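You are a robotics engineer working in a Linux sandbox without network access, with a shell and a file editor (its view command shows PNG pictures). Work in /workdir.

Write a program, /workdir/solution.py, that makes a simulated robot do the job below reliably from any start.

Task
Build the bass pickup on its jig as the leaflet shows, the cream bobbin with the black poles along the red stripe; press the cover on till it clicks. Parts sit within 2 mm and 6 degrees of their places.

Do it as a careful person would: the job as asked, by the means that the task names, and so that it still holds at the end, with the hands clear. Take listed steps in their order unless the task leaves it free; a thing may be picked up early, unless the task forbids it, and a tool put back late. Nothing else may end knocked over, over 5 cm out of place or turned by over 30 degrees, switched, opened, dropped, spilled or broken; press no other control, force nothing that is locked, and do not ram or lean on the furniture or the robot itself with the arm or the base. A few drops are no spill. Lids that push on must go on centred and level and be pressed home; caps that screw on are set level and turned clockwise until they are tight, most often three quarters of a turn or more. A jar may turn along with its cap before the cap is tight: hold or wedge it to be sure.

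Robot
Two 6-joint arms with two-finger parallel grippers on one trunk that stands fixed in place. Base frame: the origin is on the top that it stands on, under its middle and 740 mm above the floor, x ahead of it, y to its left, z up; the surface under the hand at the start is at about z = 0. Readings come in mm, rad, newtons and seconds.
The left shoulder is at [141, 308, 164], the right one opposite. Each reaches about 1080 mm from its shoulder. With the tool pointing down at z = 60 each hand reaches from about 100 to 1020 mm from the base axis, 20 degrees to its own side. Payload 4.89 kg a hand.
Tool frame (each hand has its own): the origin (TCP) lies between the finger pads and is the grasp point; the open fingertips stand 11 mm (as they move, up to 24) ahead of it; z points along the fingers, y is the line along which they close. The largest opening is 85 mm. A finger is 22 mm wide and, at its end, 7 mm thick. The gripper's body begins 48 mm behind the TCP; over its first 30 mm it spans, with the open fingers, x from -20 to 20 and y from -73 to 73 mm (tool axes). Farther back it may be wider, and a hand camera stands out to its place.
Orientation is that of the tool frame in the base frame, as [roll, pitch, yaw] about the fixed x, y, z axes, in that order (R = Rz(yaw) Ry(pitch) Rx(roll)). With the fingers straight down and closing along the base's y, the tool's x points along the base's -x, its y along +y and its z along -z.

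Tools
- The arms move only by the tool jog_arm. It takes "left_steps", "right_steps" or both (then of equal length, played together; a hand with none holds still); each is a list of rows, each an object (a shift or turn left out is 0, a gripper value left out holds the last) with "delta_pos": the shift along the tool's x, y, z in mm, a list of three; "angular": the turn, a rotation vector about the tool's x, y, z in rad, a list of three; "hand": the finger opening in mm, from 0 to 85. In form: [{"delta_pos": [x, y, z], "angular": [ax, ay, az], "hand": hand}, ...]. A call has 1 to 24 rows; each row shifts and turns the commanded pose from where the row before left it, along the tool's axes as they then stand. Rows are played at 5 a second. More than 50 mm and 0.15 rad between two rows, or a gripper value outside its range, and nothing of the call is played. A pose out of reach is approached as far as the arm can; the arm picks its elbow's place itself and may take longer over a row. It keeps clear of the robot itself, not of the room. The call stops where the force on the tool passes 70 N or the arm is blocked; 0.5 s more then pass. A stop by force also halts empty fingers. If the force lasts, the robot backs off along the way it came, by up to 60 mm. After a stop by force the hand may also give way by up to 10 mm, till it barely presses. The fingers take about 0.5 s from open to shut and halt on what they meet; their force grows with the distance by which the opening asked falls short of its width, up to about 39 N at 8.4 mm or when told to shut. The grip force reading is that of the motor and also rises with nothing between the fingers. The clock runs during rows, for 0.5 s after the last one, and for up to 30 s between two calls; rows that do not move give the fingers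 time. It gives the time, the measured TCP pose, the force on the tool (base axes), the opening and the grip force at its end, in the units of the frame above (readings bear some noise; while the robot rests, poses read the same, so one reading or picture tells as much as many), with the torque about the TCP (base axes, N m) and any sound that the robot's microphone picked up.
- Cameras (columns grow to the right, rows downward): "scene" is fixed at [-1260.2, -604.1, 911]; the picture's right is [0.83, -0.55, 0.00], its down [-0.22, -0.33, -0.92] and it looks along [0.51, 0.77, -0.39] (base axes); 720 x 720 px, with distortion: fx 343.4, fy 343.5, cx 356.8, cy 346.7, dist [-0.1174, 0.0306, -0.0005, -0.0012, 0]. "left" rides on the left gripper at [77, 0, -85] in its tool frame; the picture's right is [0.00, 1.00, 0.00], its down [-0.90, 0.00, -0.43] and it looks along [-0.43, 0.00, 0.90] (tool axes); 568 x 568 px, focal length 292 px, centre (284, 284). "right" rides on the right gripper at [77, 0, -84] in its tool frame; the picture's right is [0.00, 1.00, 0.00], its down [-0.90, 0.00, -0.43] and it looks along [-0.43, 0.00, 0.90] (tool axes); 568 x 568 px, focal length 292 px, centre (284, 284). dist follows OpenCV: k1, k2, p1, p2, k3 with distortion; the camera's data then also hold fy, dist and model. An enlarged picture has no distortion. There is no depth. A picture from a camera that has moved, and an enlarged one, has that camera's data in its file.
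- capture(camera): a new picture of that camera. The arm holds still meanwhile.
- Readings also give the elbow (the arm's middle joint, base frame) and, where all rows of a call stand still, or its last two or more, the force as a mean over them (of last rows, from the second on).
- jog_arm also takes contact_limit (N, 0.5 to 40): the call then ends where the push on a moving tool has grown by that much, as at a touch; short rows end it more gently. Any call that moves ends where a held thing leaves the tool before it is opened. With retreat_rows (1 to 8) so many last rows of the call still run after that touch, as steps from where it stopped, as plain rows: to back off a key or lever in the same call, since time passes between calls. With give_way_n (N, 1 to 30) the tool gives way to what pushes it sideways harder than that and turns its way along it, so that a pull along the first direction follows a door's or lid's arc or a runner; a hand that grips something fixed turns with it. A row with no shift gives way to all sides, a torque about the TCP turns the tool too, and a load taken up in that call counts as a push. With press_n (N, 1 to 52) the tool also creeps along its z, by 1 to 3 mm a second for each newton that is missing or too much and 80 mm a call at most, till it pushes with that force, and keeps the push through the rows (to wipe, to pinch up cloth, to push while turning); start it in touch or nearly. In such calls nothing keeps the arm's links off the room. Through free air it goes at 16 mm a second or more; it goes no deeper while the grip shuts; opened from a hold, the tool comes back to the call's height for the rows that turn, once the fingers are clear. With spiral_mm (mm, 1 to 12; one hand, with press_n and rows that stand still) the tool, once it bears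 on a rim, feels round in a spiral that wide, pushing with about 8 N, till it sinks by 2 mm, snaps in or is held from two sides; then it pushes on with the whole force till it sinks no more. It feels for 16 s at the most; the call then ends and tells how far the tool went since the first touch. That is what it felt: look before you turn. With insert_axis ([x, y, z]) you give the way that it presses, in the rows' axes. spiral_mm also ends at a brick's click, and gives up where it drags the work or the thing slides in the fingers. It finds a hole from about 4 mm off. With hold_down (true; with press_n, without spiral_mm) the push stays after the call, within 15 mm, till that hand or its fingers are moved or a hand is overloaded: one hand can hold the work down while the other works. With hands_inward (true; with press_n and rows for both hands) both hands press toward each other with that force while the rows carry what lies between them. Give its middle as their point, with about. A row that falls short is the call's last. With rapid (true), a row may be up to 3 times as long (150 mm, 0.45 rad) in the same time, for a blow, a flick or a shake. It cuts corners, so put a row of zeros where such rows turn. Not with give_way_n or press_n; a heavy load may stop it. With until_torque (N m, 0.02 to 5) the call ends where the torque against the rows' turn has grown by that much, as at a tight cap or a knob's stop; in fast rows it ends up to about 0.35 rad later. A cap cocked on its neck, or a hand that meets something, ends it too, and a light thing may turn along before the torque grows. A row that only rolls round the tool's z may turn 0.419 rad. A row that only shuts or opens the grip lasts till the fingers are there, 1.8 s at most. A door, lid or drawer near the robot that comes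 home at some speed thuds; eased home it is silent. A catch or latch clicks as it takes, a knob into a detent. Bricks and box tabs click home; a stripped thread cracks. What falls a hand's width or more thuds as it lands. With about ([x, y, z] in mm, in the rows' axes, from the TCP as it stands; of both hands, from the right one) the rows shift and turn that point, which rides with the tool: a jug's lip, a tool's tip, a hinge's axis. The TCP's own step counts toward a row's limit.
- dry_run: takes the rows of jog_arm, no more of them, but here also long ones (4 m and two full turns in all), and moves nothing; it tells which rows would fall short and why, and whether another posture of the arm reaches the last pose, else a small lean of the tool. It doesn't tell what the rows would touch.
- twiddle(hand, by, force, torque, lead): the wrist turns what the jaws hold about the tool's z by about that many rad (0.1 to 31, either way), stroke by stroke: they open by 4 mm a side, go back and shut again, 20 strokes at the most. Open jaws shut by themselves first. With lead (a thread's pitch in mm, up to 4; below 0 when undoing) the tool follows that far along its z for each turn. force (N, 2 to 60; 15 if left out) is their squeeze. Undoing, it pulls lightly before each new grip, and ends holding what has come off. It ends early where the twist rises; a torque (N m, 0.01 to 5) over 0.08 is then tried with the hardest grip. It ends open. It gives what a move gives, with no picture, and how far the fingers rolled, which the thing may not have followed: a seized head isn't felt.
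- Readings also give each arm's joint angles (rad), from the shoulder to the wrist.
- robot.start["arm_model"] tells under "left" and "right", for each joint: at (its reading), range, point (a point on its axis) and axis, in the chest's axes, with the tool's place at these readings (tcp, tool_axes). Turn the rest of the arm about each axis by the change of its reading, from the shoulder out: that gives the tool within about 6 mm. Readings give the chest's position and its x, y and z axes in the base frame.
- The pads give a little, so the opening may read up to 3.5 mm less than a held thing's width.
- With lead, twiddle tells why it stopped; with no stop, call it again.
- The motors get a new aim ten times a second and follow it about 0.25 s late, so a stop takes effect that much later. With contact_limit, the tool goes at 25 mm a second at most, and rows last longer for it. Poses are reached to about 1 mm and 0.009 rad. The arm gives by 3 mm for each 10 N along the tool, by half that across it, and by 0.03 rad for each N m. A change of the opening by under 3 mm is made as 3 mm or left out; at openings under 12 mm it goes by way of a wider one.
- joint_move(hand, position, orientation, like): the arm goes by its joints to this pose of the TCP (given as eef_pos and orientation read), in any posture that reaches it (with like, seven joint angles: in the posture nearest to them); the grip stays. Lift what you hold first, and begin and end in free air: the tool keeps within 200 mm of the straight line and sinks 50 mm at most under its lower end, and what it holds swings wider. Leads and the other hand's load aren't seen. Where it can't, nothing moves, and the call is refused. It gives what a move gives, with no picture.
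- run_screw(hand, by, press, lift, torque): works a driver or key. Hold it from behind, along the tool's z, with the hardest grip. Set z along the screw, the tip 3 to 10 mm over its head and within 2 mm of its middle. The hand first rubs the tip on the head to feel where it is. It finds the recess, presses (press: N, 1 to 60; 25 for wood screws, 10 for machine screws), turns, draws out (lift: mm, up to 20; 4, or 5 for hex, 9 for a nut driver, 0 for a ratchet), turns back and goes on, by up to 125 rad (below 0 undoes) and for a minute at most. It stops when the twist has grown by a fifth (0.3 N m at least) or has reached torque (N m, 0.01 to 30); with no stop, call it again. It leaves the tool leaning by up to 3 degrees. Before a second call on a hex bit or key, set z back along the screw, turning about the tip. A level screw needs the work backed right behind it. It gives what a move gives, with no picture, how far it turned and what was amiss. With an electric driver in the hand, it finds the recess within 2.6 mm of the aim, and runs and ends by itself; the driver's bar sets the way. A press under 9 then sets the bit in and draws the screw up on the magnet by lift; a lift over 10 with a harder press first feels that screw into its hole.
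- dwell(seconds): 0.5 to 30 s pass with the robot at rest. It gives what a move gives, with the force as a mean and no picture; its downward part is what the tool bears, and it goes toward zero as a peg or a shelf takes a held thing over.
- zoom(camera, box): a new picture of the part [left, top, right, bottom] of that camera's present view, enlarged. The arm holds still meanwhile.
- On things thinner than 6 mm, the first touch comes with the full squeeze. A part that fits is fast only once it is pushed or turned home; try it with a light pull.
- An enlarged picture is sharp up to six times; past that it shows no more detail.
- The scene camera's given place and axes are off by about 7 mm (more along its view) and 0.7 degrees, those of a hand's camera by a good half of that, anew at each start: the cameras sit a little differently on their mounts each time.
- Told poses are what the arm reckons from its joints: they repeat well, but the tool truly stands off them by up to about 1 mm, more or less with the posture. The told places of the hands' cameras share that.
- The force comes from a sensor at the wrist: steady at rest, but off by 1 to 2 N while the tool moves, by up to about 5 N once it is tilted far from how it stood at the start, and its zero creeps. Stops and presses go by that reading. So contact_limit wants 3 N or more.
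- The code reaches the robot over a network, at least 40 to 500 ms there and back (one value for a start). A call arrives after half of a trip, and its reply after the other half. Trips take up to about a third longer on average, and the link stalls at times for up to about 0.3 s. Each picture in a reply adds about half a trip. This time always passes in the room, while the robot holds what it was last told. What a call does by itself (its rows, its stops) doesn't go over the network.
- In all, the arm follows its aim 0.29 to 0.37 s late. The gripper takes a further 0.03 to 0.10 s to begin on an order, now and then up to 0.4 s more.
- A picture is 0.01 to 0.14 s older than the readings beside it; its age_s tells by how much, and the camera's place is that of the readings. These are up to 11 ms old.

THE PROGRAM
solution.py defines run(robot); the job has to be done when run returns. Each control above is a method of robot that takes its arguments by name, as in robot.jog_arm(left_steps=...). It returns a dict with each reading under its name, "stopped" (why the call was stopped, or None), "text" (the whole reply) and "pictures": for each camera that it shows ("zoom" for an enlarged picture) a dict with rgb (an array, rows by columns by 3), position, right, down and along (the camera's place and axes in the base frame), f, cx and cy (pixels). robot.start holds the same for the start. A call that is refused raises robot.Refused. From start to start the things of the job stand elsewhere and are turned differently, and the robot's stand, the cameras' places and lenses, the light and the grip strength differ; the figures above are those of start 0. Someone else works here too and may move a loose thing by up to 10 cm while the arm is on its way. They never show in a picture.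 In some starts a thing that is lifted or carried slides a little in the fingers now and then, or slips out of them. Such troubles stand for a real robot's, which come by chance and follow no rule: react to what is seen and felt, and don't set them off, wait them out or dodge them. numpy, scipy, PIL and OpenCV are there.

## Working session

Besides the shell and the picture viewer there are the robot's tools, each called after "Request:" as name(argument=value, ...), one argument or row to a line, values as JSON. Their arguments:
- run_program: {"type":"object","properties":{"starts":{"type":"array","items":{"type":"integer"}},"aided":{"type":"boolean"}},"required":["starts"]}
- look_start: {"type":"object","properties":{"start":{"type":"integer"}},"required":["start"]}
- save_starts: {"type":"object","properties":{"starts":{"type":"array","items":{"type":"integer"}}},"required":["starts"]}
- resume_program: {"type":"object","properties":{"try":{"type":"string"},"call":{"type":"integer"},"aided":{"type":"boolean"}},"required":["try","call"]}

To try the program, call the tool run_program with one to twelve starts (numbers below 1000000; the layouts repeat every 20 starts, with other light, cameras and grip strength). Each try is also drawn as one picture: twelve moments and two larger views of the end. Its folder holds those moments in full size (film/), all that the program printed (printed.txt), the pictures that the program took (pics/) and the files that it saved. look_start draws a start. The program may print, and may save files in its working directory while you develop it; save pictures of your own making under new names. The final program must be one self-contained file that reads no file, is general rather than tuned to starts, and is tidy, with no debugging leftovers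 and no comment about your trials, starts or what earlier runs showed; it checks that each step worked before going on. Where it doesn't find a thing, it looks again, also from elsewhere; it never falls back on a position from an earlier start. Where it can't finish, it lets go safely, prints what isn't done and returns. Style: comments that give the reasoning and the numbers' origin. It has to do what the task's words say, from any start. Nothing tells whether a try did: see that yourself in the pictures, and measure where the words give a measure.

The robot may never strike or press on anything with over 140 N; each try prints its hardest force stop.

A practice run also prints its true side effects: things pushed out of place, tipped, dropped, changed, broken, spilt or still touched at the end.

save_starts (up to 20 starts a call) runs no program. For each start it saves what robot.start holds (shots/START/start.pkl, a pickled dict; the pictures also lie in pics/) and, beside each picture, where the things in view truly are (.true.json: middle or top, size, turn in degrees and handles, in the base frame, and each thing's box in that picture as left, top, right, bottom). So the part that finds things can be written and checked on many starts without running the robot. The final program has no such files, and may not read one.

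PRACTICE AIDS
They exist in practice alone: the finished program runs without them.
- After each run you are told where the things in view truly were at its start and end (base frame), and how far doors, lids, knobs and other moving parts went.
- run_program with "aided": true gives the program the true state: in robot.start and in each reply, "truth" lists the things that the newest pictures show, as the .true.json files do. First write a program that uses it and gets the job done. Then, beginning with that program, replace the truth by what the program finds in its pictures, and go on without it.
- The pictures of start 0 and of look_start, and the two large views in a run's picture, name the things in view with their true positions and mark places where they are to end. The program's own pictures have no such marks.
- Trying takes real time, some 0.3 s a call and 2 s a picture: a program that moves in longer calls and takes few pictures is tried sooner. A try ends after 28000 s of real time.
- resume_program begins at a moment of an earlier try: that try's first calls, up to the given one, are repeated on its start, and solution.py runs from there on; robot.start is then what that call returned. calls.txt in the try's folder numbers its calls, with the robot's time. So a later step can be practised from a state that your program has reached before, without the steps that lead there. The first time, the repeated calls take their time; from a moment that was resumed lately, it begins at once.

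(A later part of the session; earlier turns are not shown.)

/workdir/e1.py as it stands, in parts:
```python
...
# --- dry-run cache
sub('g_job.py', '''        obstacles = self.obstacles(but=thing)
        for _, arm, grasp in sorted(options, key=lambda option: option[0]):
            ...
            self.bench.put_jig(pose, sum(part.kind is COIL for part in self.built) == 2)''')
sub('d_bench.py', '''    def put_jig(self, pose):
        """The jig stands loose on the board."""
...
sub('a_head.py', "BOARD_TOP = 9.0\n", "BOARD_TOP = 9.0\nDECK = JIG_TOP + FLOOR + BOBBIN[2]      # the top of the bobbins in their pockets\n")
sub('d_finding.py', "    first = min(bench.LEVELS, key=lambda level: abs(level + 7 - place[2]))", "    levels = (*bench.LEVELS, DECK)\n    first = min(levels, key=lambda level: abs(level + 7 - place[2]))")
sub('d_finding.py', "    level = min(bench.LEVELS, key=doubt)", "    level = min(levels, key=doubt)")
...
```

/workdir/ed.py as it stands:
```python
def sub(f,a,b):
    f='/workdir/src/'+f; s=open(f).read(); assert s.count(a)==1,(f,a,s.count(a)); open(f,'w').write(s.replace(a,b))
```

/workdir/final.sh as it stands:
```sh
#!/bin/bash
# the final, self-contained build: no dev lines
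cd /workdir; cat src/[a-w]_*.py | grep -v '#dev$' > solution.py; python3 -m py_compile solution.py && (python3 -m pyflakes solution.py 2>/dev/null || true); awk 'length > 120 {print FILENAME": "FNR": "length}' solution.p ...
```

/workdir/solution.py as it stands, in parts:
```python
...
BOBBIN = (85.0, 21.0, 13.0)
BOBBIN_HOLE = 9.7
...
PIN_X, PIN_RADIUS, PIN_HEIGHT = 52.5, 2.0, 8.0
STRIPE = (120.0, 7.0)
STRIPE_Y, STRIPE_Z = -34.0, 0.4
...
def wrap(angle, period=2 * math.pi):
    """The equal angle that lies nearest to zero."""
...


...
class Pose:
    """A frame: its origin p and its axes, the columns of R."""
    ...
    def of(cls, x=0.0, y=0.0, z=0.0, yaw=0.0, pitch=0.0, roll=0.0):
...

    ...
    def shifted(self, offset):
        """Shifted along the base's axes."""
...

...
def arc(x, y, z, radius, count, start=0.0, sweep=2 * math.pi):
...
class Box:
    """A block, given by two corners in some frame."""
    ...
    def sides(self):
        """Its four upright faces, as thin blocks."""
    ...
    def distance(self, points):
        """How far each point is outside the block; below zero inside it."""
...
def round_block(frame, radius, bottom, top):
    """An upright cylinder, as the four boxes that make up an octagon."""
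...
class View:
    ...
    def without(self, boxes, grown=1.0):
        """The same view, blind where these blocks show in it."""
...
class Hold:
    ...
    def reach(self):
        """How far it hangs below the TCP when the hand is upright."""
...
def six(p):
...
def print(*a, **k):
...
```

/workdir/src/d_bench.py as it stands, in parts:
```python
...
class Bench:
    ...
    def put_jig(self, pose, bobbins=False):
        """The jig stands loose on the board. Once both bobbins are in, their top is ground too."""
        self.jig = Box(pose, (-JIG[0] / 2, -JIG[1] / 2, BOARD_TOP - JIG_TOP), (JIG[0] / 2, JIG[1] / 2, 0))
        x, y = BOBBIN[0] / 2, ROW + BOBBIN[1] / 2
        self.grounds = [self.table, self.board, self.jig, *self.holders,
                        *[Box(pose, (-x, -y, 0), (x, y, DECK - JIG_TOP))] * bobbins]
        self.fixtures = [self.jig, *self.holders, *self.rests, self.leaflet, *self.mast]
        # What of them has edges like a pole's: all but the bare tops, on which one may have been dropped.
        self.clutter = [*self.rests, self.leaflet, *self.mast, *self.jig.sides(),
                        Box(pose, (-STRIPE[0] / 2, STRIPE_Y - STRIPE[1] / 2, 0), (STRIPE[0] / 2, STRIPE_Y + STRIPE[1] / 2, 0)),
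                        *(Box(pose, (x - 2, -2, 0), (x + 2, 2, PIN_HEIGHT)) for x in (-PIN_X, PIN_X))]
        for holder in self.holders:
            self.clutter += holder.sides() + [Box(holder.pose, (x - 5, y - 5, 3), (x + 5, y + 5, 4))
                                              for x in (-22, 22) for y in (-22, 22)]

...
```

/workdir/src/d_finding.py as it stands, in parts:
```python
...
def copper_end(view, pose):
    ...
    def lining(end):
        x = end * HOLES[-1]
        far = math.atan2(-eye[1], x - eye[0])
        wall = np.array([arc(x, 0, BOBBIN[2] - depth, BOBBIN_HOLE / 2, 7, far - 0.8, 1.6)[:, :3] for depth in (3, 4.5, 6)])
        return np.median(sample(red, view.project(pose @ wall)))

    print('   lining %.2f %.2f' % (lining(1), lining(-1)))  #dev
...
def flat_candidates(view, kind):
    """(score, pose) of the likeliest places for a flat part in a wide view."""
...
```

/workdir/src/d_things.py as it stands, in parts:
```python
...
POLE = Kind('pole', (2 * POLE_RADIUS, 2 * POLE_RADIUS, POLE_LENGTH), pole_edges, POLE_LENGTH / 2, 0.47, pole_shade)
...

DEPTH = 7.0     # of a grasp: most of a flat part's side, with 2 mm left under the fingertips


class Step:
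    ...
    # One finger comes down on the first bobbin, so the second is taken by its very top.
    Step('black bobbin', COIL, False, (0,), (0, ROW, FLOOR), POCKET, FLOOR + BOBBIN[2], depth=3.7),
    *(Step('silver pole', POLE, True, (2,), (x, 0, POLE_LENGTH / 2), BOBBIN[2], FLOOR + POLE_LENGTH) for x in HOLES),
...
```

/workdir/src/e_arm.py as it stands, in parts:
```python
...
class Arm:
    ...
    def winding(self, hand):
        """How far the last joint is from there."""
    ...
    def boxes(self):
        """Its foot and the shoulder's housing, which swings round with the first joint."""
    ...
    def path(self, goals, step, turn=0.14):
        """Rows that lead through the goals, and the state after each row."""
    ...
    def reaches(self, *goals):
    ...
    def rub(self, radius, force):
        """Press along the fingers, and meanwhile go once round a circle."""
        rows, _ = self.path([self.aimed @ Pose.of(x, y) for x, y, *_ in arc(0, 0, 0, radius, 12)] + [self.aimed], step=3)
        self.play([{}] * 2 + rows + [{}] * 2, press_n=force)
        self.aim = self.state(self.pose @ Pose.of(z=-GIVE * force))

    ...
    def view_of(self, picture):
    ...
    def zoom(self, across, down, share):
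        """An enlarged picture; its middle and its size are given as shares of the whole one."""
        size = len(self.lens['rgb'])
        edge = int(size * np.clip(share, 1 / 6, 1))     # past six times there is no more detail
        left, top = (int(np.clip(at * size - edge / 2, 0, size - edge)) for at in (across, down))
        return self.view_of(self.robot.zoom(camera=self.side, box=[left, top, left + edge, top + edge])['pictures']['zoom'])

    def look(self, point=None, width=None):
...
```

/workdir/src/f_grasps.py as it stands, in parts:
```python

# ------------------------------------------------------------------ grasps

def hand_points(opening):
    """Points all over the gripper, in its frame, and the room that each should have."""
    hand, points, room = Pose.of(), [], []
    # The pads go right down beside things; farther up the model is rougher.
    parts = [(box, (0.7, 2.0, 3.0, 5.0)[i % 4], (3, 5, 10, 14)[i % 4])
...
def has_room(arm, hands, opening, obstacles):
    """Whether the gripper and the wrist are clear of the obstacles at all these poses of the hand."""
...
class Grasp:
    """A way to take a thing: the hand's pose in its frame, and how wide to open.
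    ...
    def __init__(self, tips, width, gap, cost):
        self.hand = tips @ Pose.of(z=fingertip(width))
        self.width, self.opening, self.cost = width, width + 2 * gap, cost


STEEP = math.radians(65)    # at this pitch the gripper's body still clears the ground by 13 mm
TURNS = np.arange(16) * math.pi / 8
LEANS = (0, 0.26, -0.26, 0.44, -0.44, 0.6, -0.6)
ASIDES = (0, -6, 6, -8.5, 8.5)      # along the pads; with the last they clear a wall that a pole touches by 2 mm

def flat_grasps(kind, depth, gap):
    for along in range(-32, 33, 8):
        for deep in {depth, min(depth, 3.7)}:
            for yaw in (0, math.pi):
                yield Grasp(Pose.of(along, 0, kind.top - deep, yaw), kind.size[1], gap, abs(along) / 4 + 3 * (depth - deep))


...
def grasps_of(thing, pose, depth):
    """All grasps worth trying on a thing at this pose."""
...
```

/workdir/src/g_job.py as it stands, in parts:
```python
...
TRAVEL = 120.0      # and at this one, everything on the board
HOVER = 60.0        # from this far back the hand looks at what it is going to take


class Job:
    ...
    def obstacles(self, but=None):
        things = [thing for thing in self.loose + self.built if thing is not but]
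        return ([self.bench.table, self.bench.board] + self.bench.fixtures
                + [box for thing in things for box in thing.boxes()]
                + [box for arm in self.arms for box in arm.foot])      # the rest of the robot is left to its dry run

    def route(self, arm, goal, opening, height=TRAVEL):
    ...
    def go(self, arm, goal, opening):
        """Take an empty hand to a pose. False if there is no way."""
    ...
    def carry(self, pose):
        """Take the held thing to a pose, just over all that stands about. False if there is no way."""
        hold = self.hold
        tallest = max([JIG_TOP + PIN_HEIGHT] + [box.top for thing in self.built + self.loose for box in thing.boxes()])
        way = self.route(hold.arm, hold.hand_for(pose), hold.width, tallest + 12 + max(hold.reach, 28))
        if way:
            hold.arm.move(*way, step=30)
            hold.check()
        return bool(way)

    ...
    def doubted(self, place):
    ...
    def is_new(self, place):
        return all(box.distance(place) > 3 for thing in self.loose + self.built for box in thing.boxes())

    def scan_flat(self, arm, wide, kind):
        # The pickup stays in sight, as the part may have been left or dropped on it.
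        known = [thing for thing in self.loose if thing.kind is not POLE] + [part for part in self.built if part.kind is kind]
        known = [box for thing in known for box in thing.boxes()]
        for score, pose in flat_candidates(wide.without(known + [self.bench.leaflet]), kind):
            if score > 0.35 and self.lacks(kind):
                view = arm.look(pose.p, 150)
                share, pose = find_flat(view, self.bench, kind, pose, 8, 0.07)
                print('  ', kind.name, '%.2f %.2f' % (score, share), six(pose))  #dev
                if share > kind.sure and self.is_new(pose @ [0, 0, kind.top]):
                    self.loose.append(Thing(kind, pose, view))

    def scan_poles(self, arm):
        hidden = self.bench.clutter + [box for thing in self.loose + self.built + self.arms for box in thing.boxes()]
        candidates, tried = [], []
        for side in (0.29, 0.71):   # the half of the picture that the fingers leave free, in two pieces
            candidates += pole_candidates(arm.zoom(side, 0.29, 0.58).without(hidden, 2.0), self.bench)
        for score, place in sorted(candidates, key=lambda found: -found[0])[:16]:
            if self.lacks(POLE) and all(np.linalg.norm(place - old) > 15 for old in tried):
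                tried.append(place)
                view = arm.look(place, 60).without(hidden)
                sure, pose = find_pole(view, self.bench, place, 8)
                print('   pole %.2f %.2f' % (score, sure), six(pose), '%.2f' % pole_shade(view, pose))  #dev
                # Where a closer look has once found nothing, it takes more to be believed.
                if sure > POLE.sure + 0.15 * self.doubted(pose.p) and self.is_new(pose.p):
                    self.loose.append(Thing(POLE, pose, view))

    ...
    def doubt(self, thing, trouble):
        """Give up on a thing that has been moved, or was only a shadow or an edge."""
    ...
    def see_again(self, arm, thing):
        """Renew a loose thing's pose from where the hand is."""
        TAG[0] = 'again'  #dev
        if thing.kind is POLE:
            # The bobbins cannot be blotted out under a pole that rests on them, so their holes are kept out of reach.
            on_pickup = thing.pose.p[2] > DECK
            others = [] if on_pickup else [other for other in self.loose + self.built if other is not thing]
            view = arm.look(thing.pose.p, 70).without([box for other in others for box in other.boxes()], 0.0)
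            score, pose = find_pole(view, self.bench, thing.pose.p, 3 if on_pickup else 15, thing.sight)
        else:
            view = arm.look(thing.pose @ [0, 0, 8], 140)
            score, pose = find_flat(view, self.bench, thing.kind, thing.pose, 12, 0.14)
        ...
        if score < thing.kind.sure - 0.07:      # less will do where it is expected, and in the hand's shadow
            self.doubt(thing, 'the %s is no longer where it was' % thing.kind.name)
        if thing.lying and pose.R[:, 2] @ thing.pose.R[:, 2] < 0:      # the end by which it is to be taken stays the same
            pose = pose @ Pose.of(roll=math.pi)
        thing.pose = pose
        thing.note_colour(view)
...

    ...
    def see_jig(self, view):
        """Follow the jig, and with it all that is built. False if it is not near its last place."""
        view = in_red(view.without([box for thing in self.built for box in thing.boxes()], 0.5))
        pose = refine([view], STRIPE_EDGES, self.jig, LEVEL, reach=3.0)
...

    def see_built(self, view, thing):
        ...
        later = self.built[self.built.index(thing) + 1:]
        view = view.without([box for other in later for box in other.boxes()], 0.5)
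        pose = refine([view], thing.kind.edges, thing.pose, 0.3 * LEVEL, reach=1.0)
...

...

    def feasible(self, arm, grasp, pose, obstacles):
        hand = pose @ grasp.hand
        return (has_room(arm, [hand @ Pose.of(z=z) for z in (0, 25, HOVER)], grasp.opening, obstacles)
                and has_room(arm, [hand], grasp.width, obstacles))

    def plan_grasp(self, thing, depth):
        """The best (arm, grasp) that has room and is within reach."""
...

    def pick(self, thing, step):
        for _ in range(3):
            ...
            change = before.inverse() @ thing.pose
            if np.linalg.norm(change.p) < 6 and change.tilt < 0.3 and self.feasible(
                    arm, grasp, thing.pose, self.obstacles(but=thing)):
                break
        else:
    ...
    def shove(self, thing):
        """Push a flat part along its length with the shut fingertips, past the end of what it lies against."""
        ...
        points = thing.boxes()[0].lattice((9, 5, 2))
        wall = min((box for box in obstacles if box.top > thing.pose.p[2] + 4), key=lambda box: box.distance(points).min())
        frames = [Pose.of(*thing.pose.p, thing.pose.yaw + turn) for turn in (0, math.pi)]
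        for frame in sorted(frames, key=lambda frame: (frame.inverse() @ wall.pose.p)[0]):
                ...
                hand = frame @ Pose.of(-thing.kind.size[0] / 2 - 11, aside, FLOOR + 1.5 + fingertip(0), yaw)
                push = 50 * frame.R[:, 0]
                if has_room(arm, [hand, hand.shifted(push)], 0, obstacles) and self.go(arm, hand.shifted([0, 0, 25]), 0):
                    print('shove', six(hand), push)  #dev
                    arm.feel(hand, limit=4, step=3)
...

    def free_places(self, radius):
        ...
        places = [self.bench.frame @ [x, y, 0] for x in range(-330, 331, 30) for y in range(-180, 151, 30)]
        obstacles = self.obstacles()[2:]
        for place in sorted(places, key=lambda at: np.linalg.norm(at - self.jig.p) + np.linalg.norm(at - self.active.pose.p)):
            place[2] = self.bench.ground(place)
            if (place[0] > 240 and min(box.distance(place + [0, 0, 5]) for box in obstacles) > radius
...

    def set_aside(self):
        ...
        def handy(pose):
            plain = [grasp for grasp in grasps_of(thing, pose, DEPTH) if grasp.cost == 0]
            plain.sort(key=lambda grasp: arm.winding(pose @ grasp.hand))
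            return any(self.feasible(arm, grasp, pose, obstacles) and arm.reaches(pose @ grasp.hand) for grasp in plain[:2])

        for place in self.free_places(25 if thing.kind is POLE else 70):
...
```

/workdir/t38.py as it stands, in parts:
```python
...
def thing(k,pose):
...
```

View /workdir/m1.png

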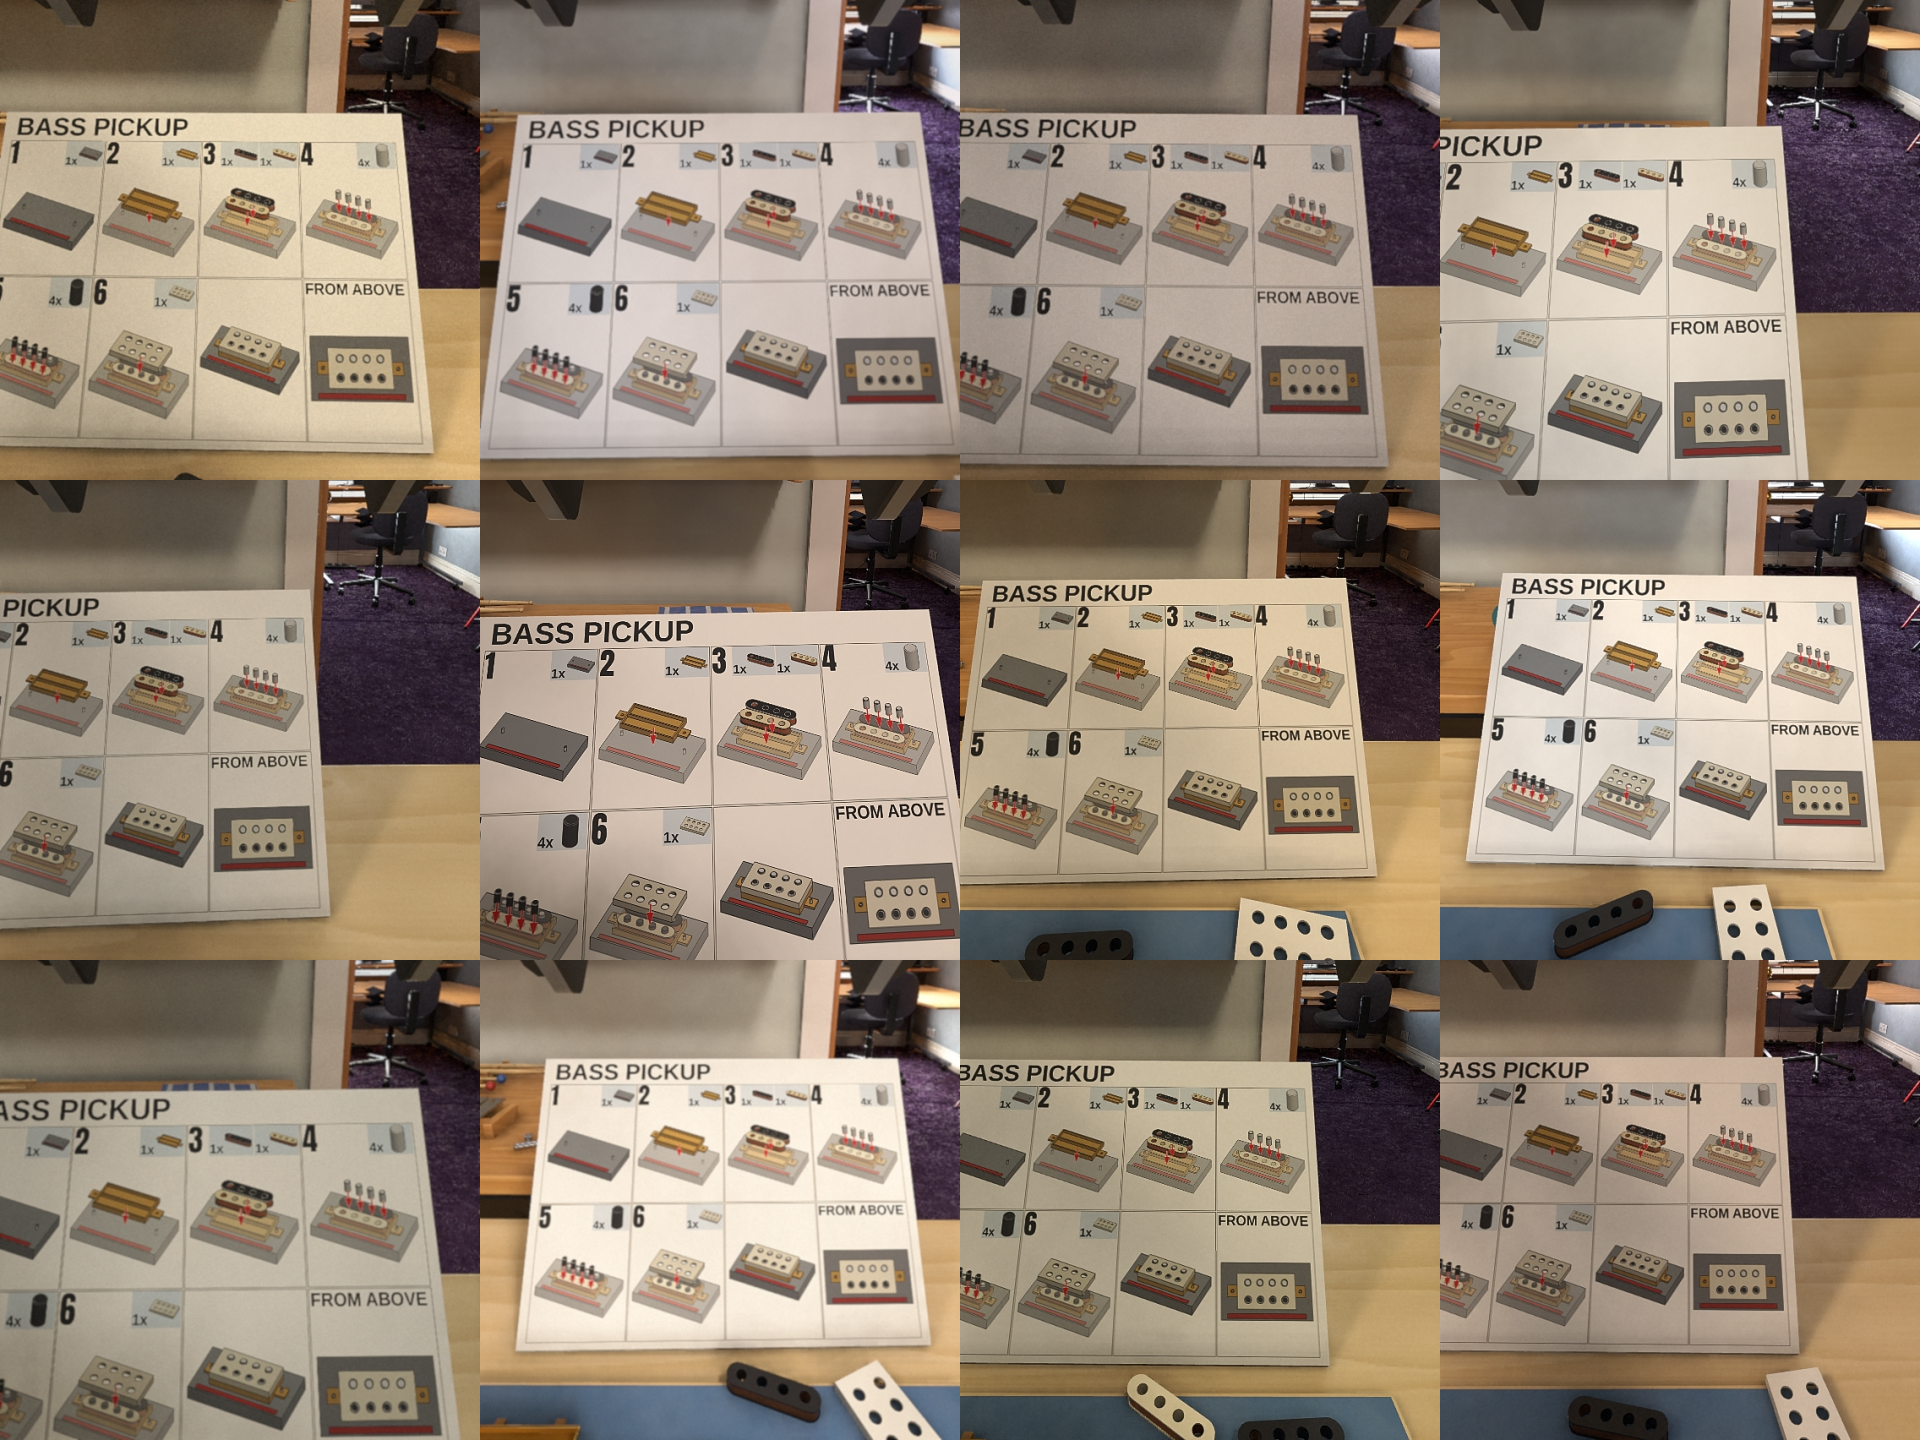

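```bash
cd /workdir && python3 - <<'EOF'
from ed import sub
sub('d_bench.py', """        self.clutter = [*self.rests, self.leaflet, *self.mast, *self.jig.sides(),
                        Box(pose, (-STRIPE[0] / 2, STRIPE_Y - STRIPE[1] / 2, 0), (STRIPE[0] / 2, STRIPE_Y + STRIPE[1] / 2, 0)),
""", """        x, y = STRIPE[0] / 2, STRIPE[1] / 2
        self.clutter = [*self.rests, self.leaflet, *self.mast, *self.jig.sides(),
                        Box(pose, (-x, STRIPE_Y - y, 0), (x, STRIPE_Y + y, 0)),
""")
sub('d_finding.py', """        wall = np.array([arc(x, 0, BOBBIN[2] - depth, BOBBIN_HOLE / 2, 7, far - 0.8, 1.6)[:, :3] for depth in (3, 4.5, 6)])
""", """        wall = np.array([arc(x, 0, BOBBIN[2] - depth, BOBBIN_HOLE / 2, 7, far - 0.8, 1.6)[:, :3]
                         for depth in (3, 4.5, 6)])
""")
sub('e_arm.py', """        rows, _ = self.path([self.aimed @ Pose.of(x, y) for x, y, *_ in arc(0, 0, 0, radius, 12)] + [self.aimed], step=3)
""", """        circle = [self.aimed @ Pose.of(x, y) for x, y, *_ in arc(0, 0, 0, radius, 12)]
        rows, _ = self.path(circle + [self.aimed], step=3)
""")
sub('e_arm.py', """        return self.view_of(self.robot.zoom(camera=self.side, box=[left, top, left + edge, top + edge])['pictures']['zoom'])
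""", """        reply = self.robot.zoom(camera=self.side, box=[left, top, left + edge, top + edge])
        return self.view_of(reply['pictures']['zoom'])
""")
sub('f_grasps.py', """    for along in range(-32, 33, 8):
        for deep in {depth, min(depth, 3.7)}:
            for yaw in (0, math.pi):
                yield Grasp(Pose.of(along, 0, kind.top - deep, yaw), kind.size[1], gap, abs(along) / 4 + 3 * (depth - deep))
""", """    for along, deep, yaw in itertools.product(range(-32, 33, 8), {depth, SHALLOW}, (0, math.pi)):
        yield Grasp(Pose.of(along, 0, kind.top - deep, yaw), kind.size[1], gap, abs(along) / 4 + 3 * (depth - deep))
""")
sub('d_things.py', """DEPTH = 7.0     # of a grasp: most of a flat part's side, with 2 mm left under the fingertips
""", """DEPTH = 7.0     # of a grasp: most of a flat part's side, with 2 mm left under the fingertips
SHALLOW = 3.7   # lets a bobbin sink 2 mm into its pocket before a fingertip lands on the other one
""")
sub('d_things.py', "depth=3.7)", "depth=SHALLOW)")
sub('g_job.py', """        known = [thing for thing in self.loose if thing.kind is not POLE] + [part for part in self.built if part.kind is kind]
        known = [box for thing in known for box in thing.boxes()]
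        for score, pose in flat_candidates(wide.without(known + [self.bench.leaflet]), kind):
""", """        known = [thing for thing in self.loose if thing.kind is not POLE]
        known += [part for part in self.built if part.kind is kind]
        for score, pose in flat_candidates(wide.without(boxes_of(known) + [self.bench.leaflet]), kind):
""")
sub('d_things.py', """DEPTH = 7.0 """, """def boxes_of(things):
    return [box for thing in things for box in thing.boxes()]


DEPTH = 7.0 """)
sub('g_job.py', """        return ([self.bench.table, self.bench.board] + self.bench.fixtures
                + [box for thing in things for box in thing.boxes()]
                + [box for arm in self.arms for box in arm.foot])      # the rest of the robot is left to its dry run
""", """        feet = [box for arm in self.arms for box in arm.foot]       # the rest of the robot is left to its dry run
        return [self.bench.table, self.bench.board] + self.bench.fixtures + boxes_of(things) + feet
""")
sub('g_job.py', "[box.top for thing in self.built + self.loose for box in thing.boxes()])", "[box.top for box in boxes_of(self.built + self.loose)])")
sub('g_job.py', "for thing in self.loose + self.built for box in thing.boxes())", "for box in boxes_of(self.loose + self.built))")
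sub('g_job.py', "[box for thing in self.loose + self.built + self.arms for box in thing.boxes()]", "boxes_of(self.loose + self.built + self.arms)")
sub('g_job.py', ".without([box for other in others for box in other.boxes()], 0.0)", ".without(boxes_of(others), 0.0)")
sub('g_job.py', "view.without([box for thing in self.built for box in thing.boxes()], 0.5)", "view.without(boxes_of(self.built), 0.5)")
sub('g_job.py', "view.without([box for other in later for box in other.boxes()], 0.5)", "view.without(boxes_of(later), 0.5)")
sub('g_job.py', """        if thing.lying and pose.R[:, 2] @ thing.pose.R[:, 2] < 0:      # the end by which it is to be taken stays the same
            pose = pose @ Pose.of(roll=math.pi)
""", """        if thing.lying and pose.R[:, 2] @ thing.pose.R[:, 2] < 0:
            pose = pose @ Pose.of(roll=math.pi)     # the end by which it is to be taken stays the same
""")
s=open('src/g_job.py').read()
a=s.index('    def plan_grasp(self'); b=s.index('    def pick(self')
s=s[:a]+'''    def bother(self, arm, hand):
        """What speaks against this arm at this pose, on the scale of a grasp's cost: a wound-up
        wrist, a reach across to the other side, a change of arms, and having failed there before."""
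        across = max(0, -arm.sign * hand.p[1] - 120)
        failed = sum(arm is other and np.linalg.norm(hand.p - old.p) < 15 and abs(wrap(hand.yaw - old.yaw)) < 0.6
                     for other, old in self.failed)
        return 0.3 * arm.winding(hand) + across / 20 + 4 * (arm is not self.active) + 10 * failed

    def plan_grasp(self, thing, depth):
        """The best (arm, grasp) that has room and is within reach. The hand is left hovering there."""
        options = [(arm, grasp, thing.pose @ grasp.hand)
                   for grasp in grasps_of(thing, thing.pose, depth) for arm in self.arms]
        options.sort(key=lambda option: option[1].cost + self.bother(option[0], option[2]))
        obstacles, unreached = self.obstacles(but=thing), set()
        for arm, grasp, hand in options:
            high, over = Pose([*hand.p[:2], TRAVEL + 50], hand.R), hand @ Pose.of(z=HOVER)
            attitude = (arm, *hand.R.round(2).flat)
            # The last joint ends at 3.05.
            if arm.winding(hand) < 2.8 and attitude not in unreached and self.feasible(arm, grasp, hand, obstacles):
                if arm.reaches(high, over, hand) and self.go(arm, over, grasp.opening):
                    print('grasp', arm.side, six(hand), grasp.cost)  #dev
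                    return arm, grasp
                unreached.add(attitude)
        # It, or what seems to be in the way, may have been moved since; the second time it is believed.
        if thing.kind is not POLE and self.doubted(thing.pose.p):
            self.shove(thing)
        self.loose = [other for other in self.loose if np.linalg.norm(other.pose.p - thing.pose.p) > 80] + [thing]
        self.doubt(thing, 'there is no room to take the %s' % thing.kind.name)

'''+s[b:]
open('src/g_job.py','w').write(s)
sub('g_job.py', """    def feasible(self, arm, grasp, pose, obstacles):
        hand = pose @ grasp.hand
""", """    def feasible(self, arm, grasp, hand, obstacles):
""")
sub('g_job.py', """                    arm, grasp, thing.pose, self.obstacles(but=thing)):""", """                    arm, grasp, thing.pose @ grasp.hand, self.obstacles(but=thing)):""")
sub('g_job.py', """            plain = [grasp for grasp in grasps_of(thing, pose, DEPTH) if grasp.cost == 0]
            plain.sort(key=lambda grasp: arm.winding(pose @ grasp.hand))
            return any(self.feasible(arm, grasp, pose, obstacles) and arm.reaches(pose @ grasp.hand) for grasp in plain[:2])
""", """            plain = [(grasp, pose @ grasp.hand) for grasp in grasps_of(thing, pose, DEPTH) if grasp.cost == 0]
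            plain.sort(key=lambda way: arm.winding(way[1]))
            return any(self.feasible(arm, grasp, hand, obstacles) and arm.reaches(hand) for grasp, hand in plain[:2])
""")
sub('g_job.py', """        wall = min((box for box in obstacles if box.top > thing.pose.p[2] + 4), key=lambda box: box.distance(points).min())
""", """        walls = [box for box in obstacles if box.top > thing.pose.p[2] + 4]
        wall = min(walls, key=lambda box: box.distance(points).min())
""")
sub('g_job.py', """                push = 50 * frame.R[:, 0]
                if has_room(arm, [hand, hand.shifted(push)], 0, obstacles) and self.go(arm, hand.shifted([0, 0, 25]), 0):
""", """                push, over = 50 * frame.R[:, 0], hand.shifted([0, 0, 25])
                if has_room(arm, [hand, hand.shifted(push)], 0, obstacles) and self.go(arm, over, 0):
""")
sub('g_job.py', """        obstacles = self.obstacles()[2:]
        for place in sorted(places, key=lambda at: np.linalg.norm(at - self.jig.p) + np.linalg.norm(at - self.active.pose.p)):
""", """        places.sort(key=lambda at: np.linalg.norm(at - self.jig.p) + np.linalg.norm(at - self.active.pose.p))
        obstacles = [box for box in self.obstacles() if box not in (self.bench.table, self.bench.board)]
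        for place in places:
""")
EOF
./final.sh; cat > lint.py <<'EOF'
import ast,collections,re
src=open('solution.py').read(); t=ast.parse(src)
words=collections.Counter(n.id if isinstance(n,ast.Name) and isinstance(n.ctx,ast.Load) else n.attr if isinstance(n,ast.Attribute) and isinstance(n.ctx,ast.Load) else None for n in ast.walk(t))
for n in ast.walk(t):
    if isinstance(n,(ast.FunctionDef,ast.ClassDef)) and not words[n.name] and not n.name.startswith('__'): print('unused def',n.name)
    if isinstance(n,ast.Attribute) and isinstance(n.ctx,ast.Store) and not words[n.attr]: print('unused attr',n.attr)
    if isinstance(n,(ast.Import,ast.ImportFrom)):
        for a in n.names:
            if not words[a.asname or a.name]: print('unused import',a.name)
    if isinstance(n,ast.FunctionDef):
        loads={m.id for m in ast.walk(n) if isinstance(m,ast.Name) and isinstance(m.ctx,ast.Load)}
        for m in ast.walk(n):
            if isinstance(m,ast.Name) and isinstance(m.ctx,ast.Store) and m.id not in loads and m.id!='_': print('unused local',n.name,m.id)
        for a in n.args.args:
            if a.arg not in loads: print('unused arg',n.name,a.arg)
for n in t.body:
    if isinstance(n,ast.Assign):
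        for m in ast.walk(n):
            if isinstance(m,ast.Name) and isinstance(m.ctx,ast.Store) and not words[m.id]: print('unused global',m.id)
import builtins
stored={n.id for n in ast.walk(t) if isinstance(n,ast.Name) and isinstance(n.ctx,ast.Store)}|{n.name for n in ast.walk(t) if isinstance(n,(ast.FunctionDef,ast.ClassDef,ast.ExceptHandler))}|{n.arg for n in ast.walk(t) if isinstance(n,ast.arg)}|{a.name for n in ast.walk(t) if isinstance(n,(ast.Import,ast.ImportFrom)) for a in n.names}|{'np'}
print('undefined',{n.id for n in ast.walk(t) if isinstance(n,ast.Name) and n.id not in stored and not hasattr(builtins,n.id)})
EOF
python3 lint.py; grep -n "print\|open(" solution.py
```

```text
1798 solution.py
unused def run
unused local scan_poles score
unused arg feasible self
unused global PIN_RADIUS
undefined set()
1777:                print('%s; trying again' % trouble)
1796:            print('Stopped: %s' % trouble)
1798:    print('Not done: ' + ', '.join(left) if left else 'The pickup is built.')
```

```bash
cd /workdir && python3 - <<'EOF'
from ed import sub
sub('g_job.py', """HOVER = 60.0        # from this far back the hand looks at what it is going to take
""", "")
sub('f_grasps.py', """# ------------------------------------------------------------------ grasps

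""", """# ------------------------------------------------------------------ grasps

HOVER = 60.0        # from this far back the hand looks at what it is going to take


""")
sub('g_job.py', """    def feasible(self, arm, grasp, hand, obstacles):
        return (has_room(arm, [hand @ Pose.of(z=z) for z in (0, 25, HOVER)], grasp.opening, obstacles)
                and has_room(arm, [hand], grasp.width, obstacles))

""", "")
sub('f_grasps.py', """        self.width, self.opening, self.cost = width, width + 2 * gap, cost
""", """        self.width, self.opening, self.cost = width, width + 2 * gap, cost

    def fits(self, arm, hand, obstacles):
        \"\"\"Whether the open hand has room to come down to this pose, and to shut there.\"\"\"
        return (has_room(arm, [hand @ Pose.of(z=z) for z in (0, 25, HOVER)], self.opening, obstacles)
                and has_room(arm, [hand], self.width, obstacles))
""")
sub('g_job.py', "and self.feasible(arm, grasp, hand, obstacles):", "and grasp.fits(arm, hand, obstacles):")
sub('g_job.py', "any(self.feasible(arm, grasp, hand, obstacles)", "any(grasp.fits(arm, hand, obstacles)")
sub('g_job.py', """            if np.linalg.norm(change.p) < 6 and change.tilt < 0.3 and self.feasible(
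                    arm, grasp, thing.pose @ grasp.hand, self.obstacles(but=thing)):
""", """            if (np.linalg.norm(change.p) < 6 and change.tilt < 0.3
                    and grasp.fits(arm, thing.pose @ grasp.hand, self.obstacles(but=thing))):
""")
sub('g_job.py', "for score, place in sorted(candidates", "for _, place in sorted(candidates")
sub('g_job.py', "print('   pole %.2f %.2f' % (score, sure)", "print('   pole %.2f %.2f' % (_, sure)")
sub('d_bench.py', """                        *(Box(pose, (x - 2, -2, 0), (x + 2, 2, PIN_HEIGHT)) for x in (-PIN_X, PIN_X))]
""", """                        *round_block(pose @ Pose.of(-PIN_X), PIN_RADIUS, 0, PIN_HEIGHT),
                        *round_block(pose @ Pose.of(PIN_X), PIN_RADIUS, 0, PIN_HEIGHT)]
""")
EOF
./final.sh; python3 lint.py; grep -n "#" solution.py | grep -iE "start|trial|run |earlier|test|layout"
```

```text
1802 solution.py
unused def run
undefined set()
98:# An edge is an array of rows [point, tangent]. Outlines run anticlockwise and
```

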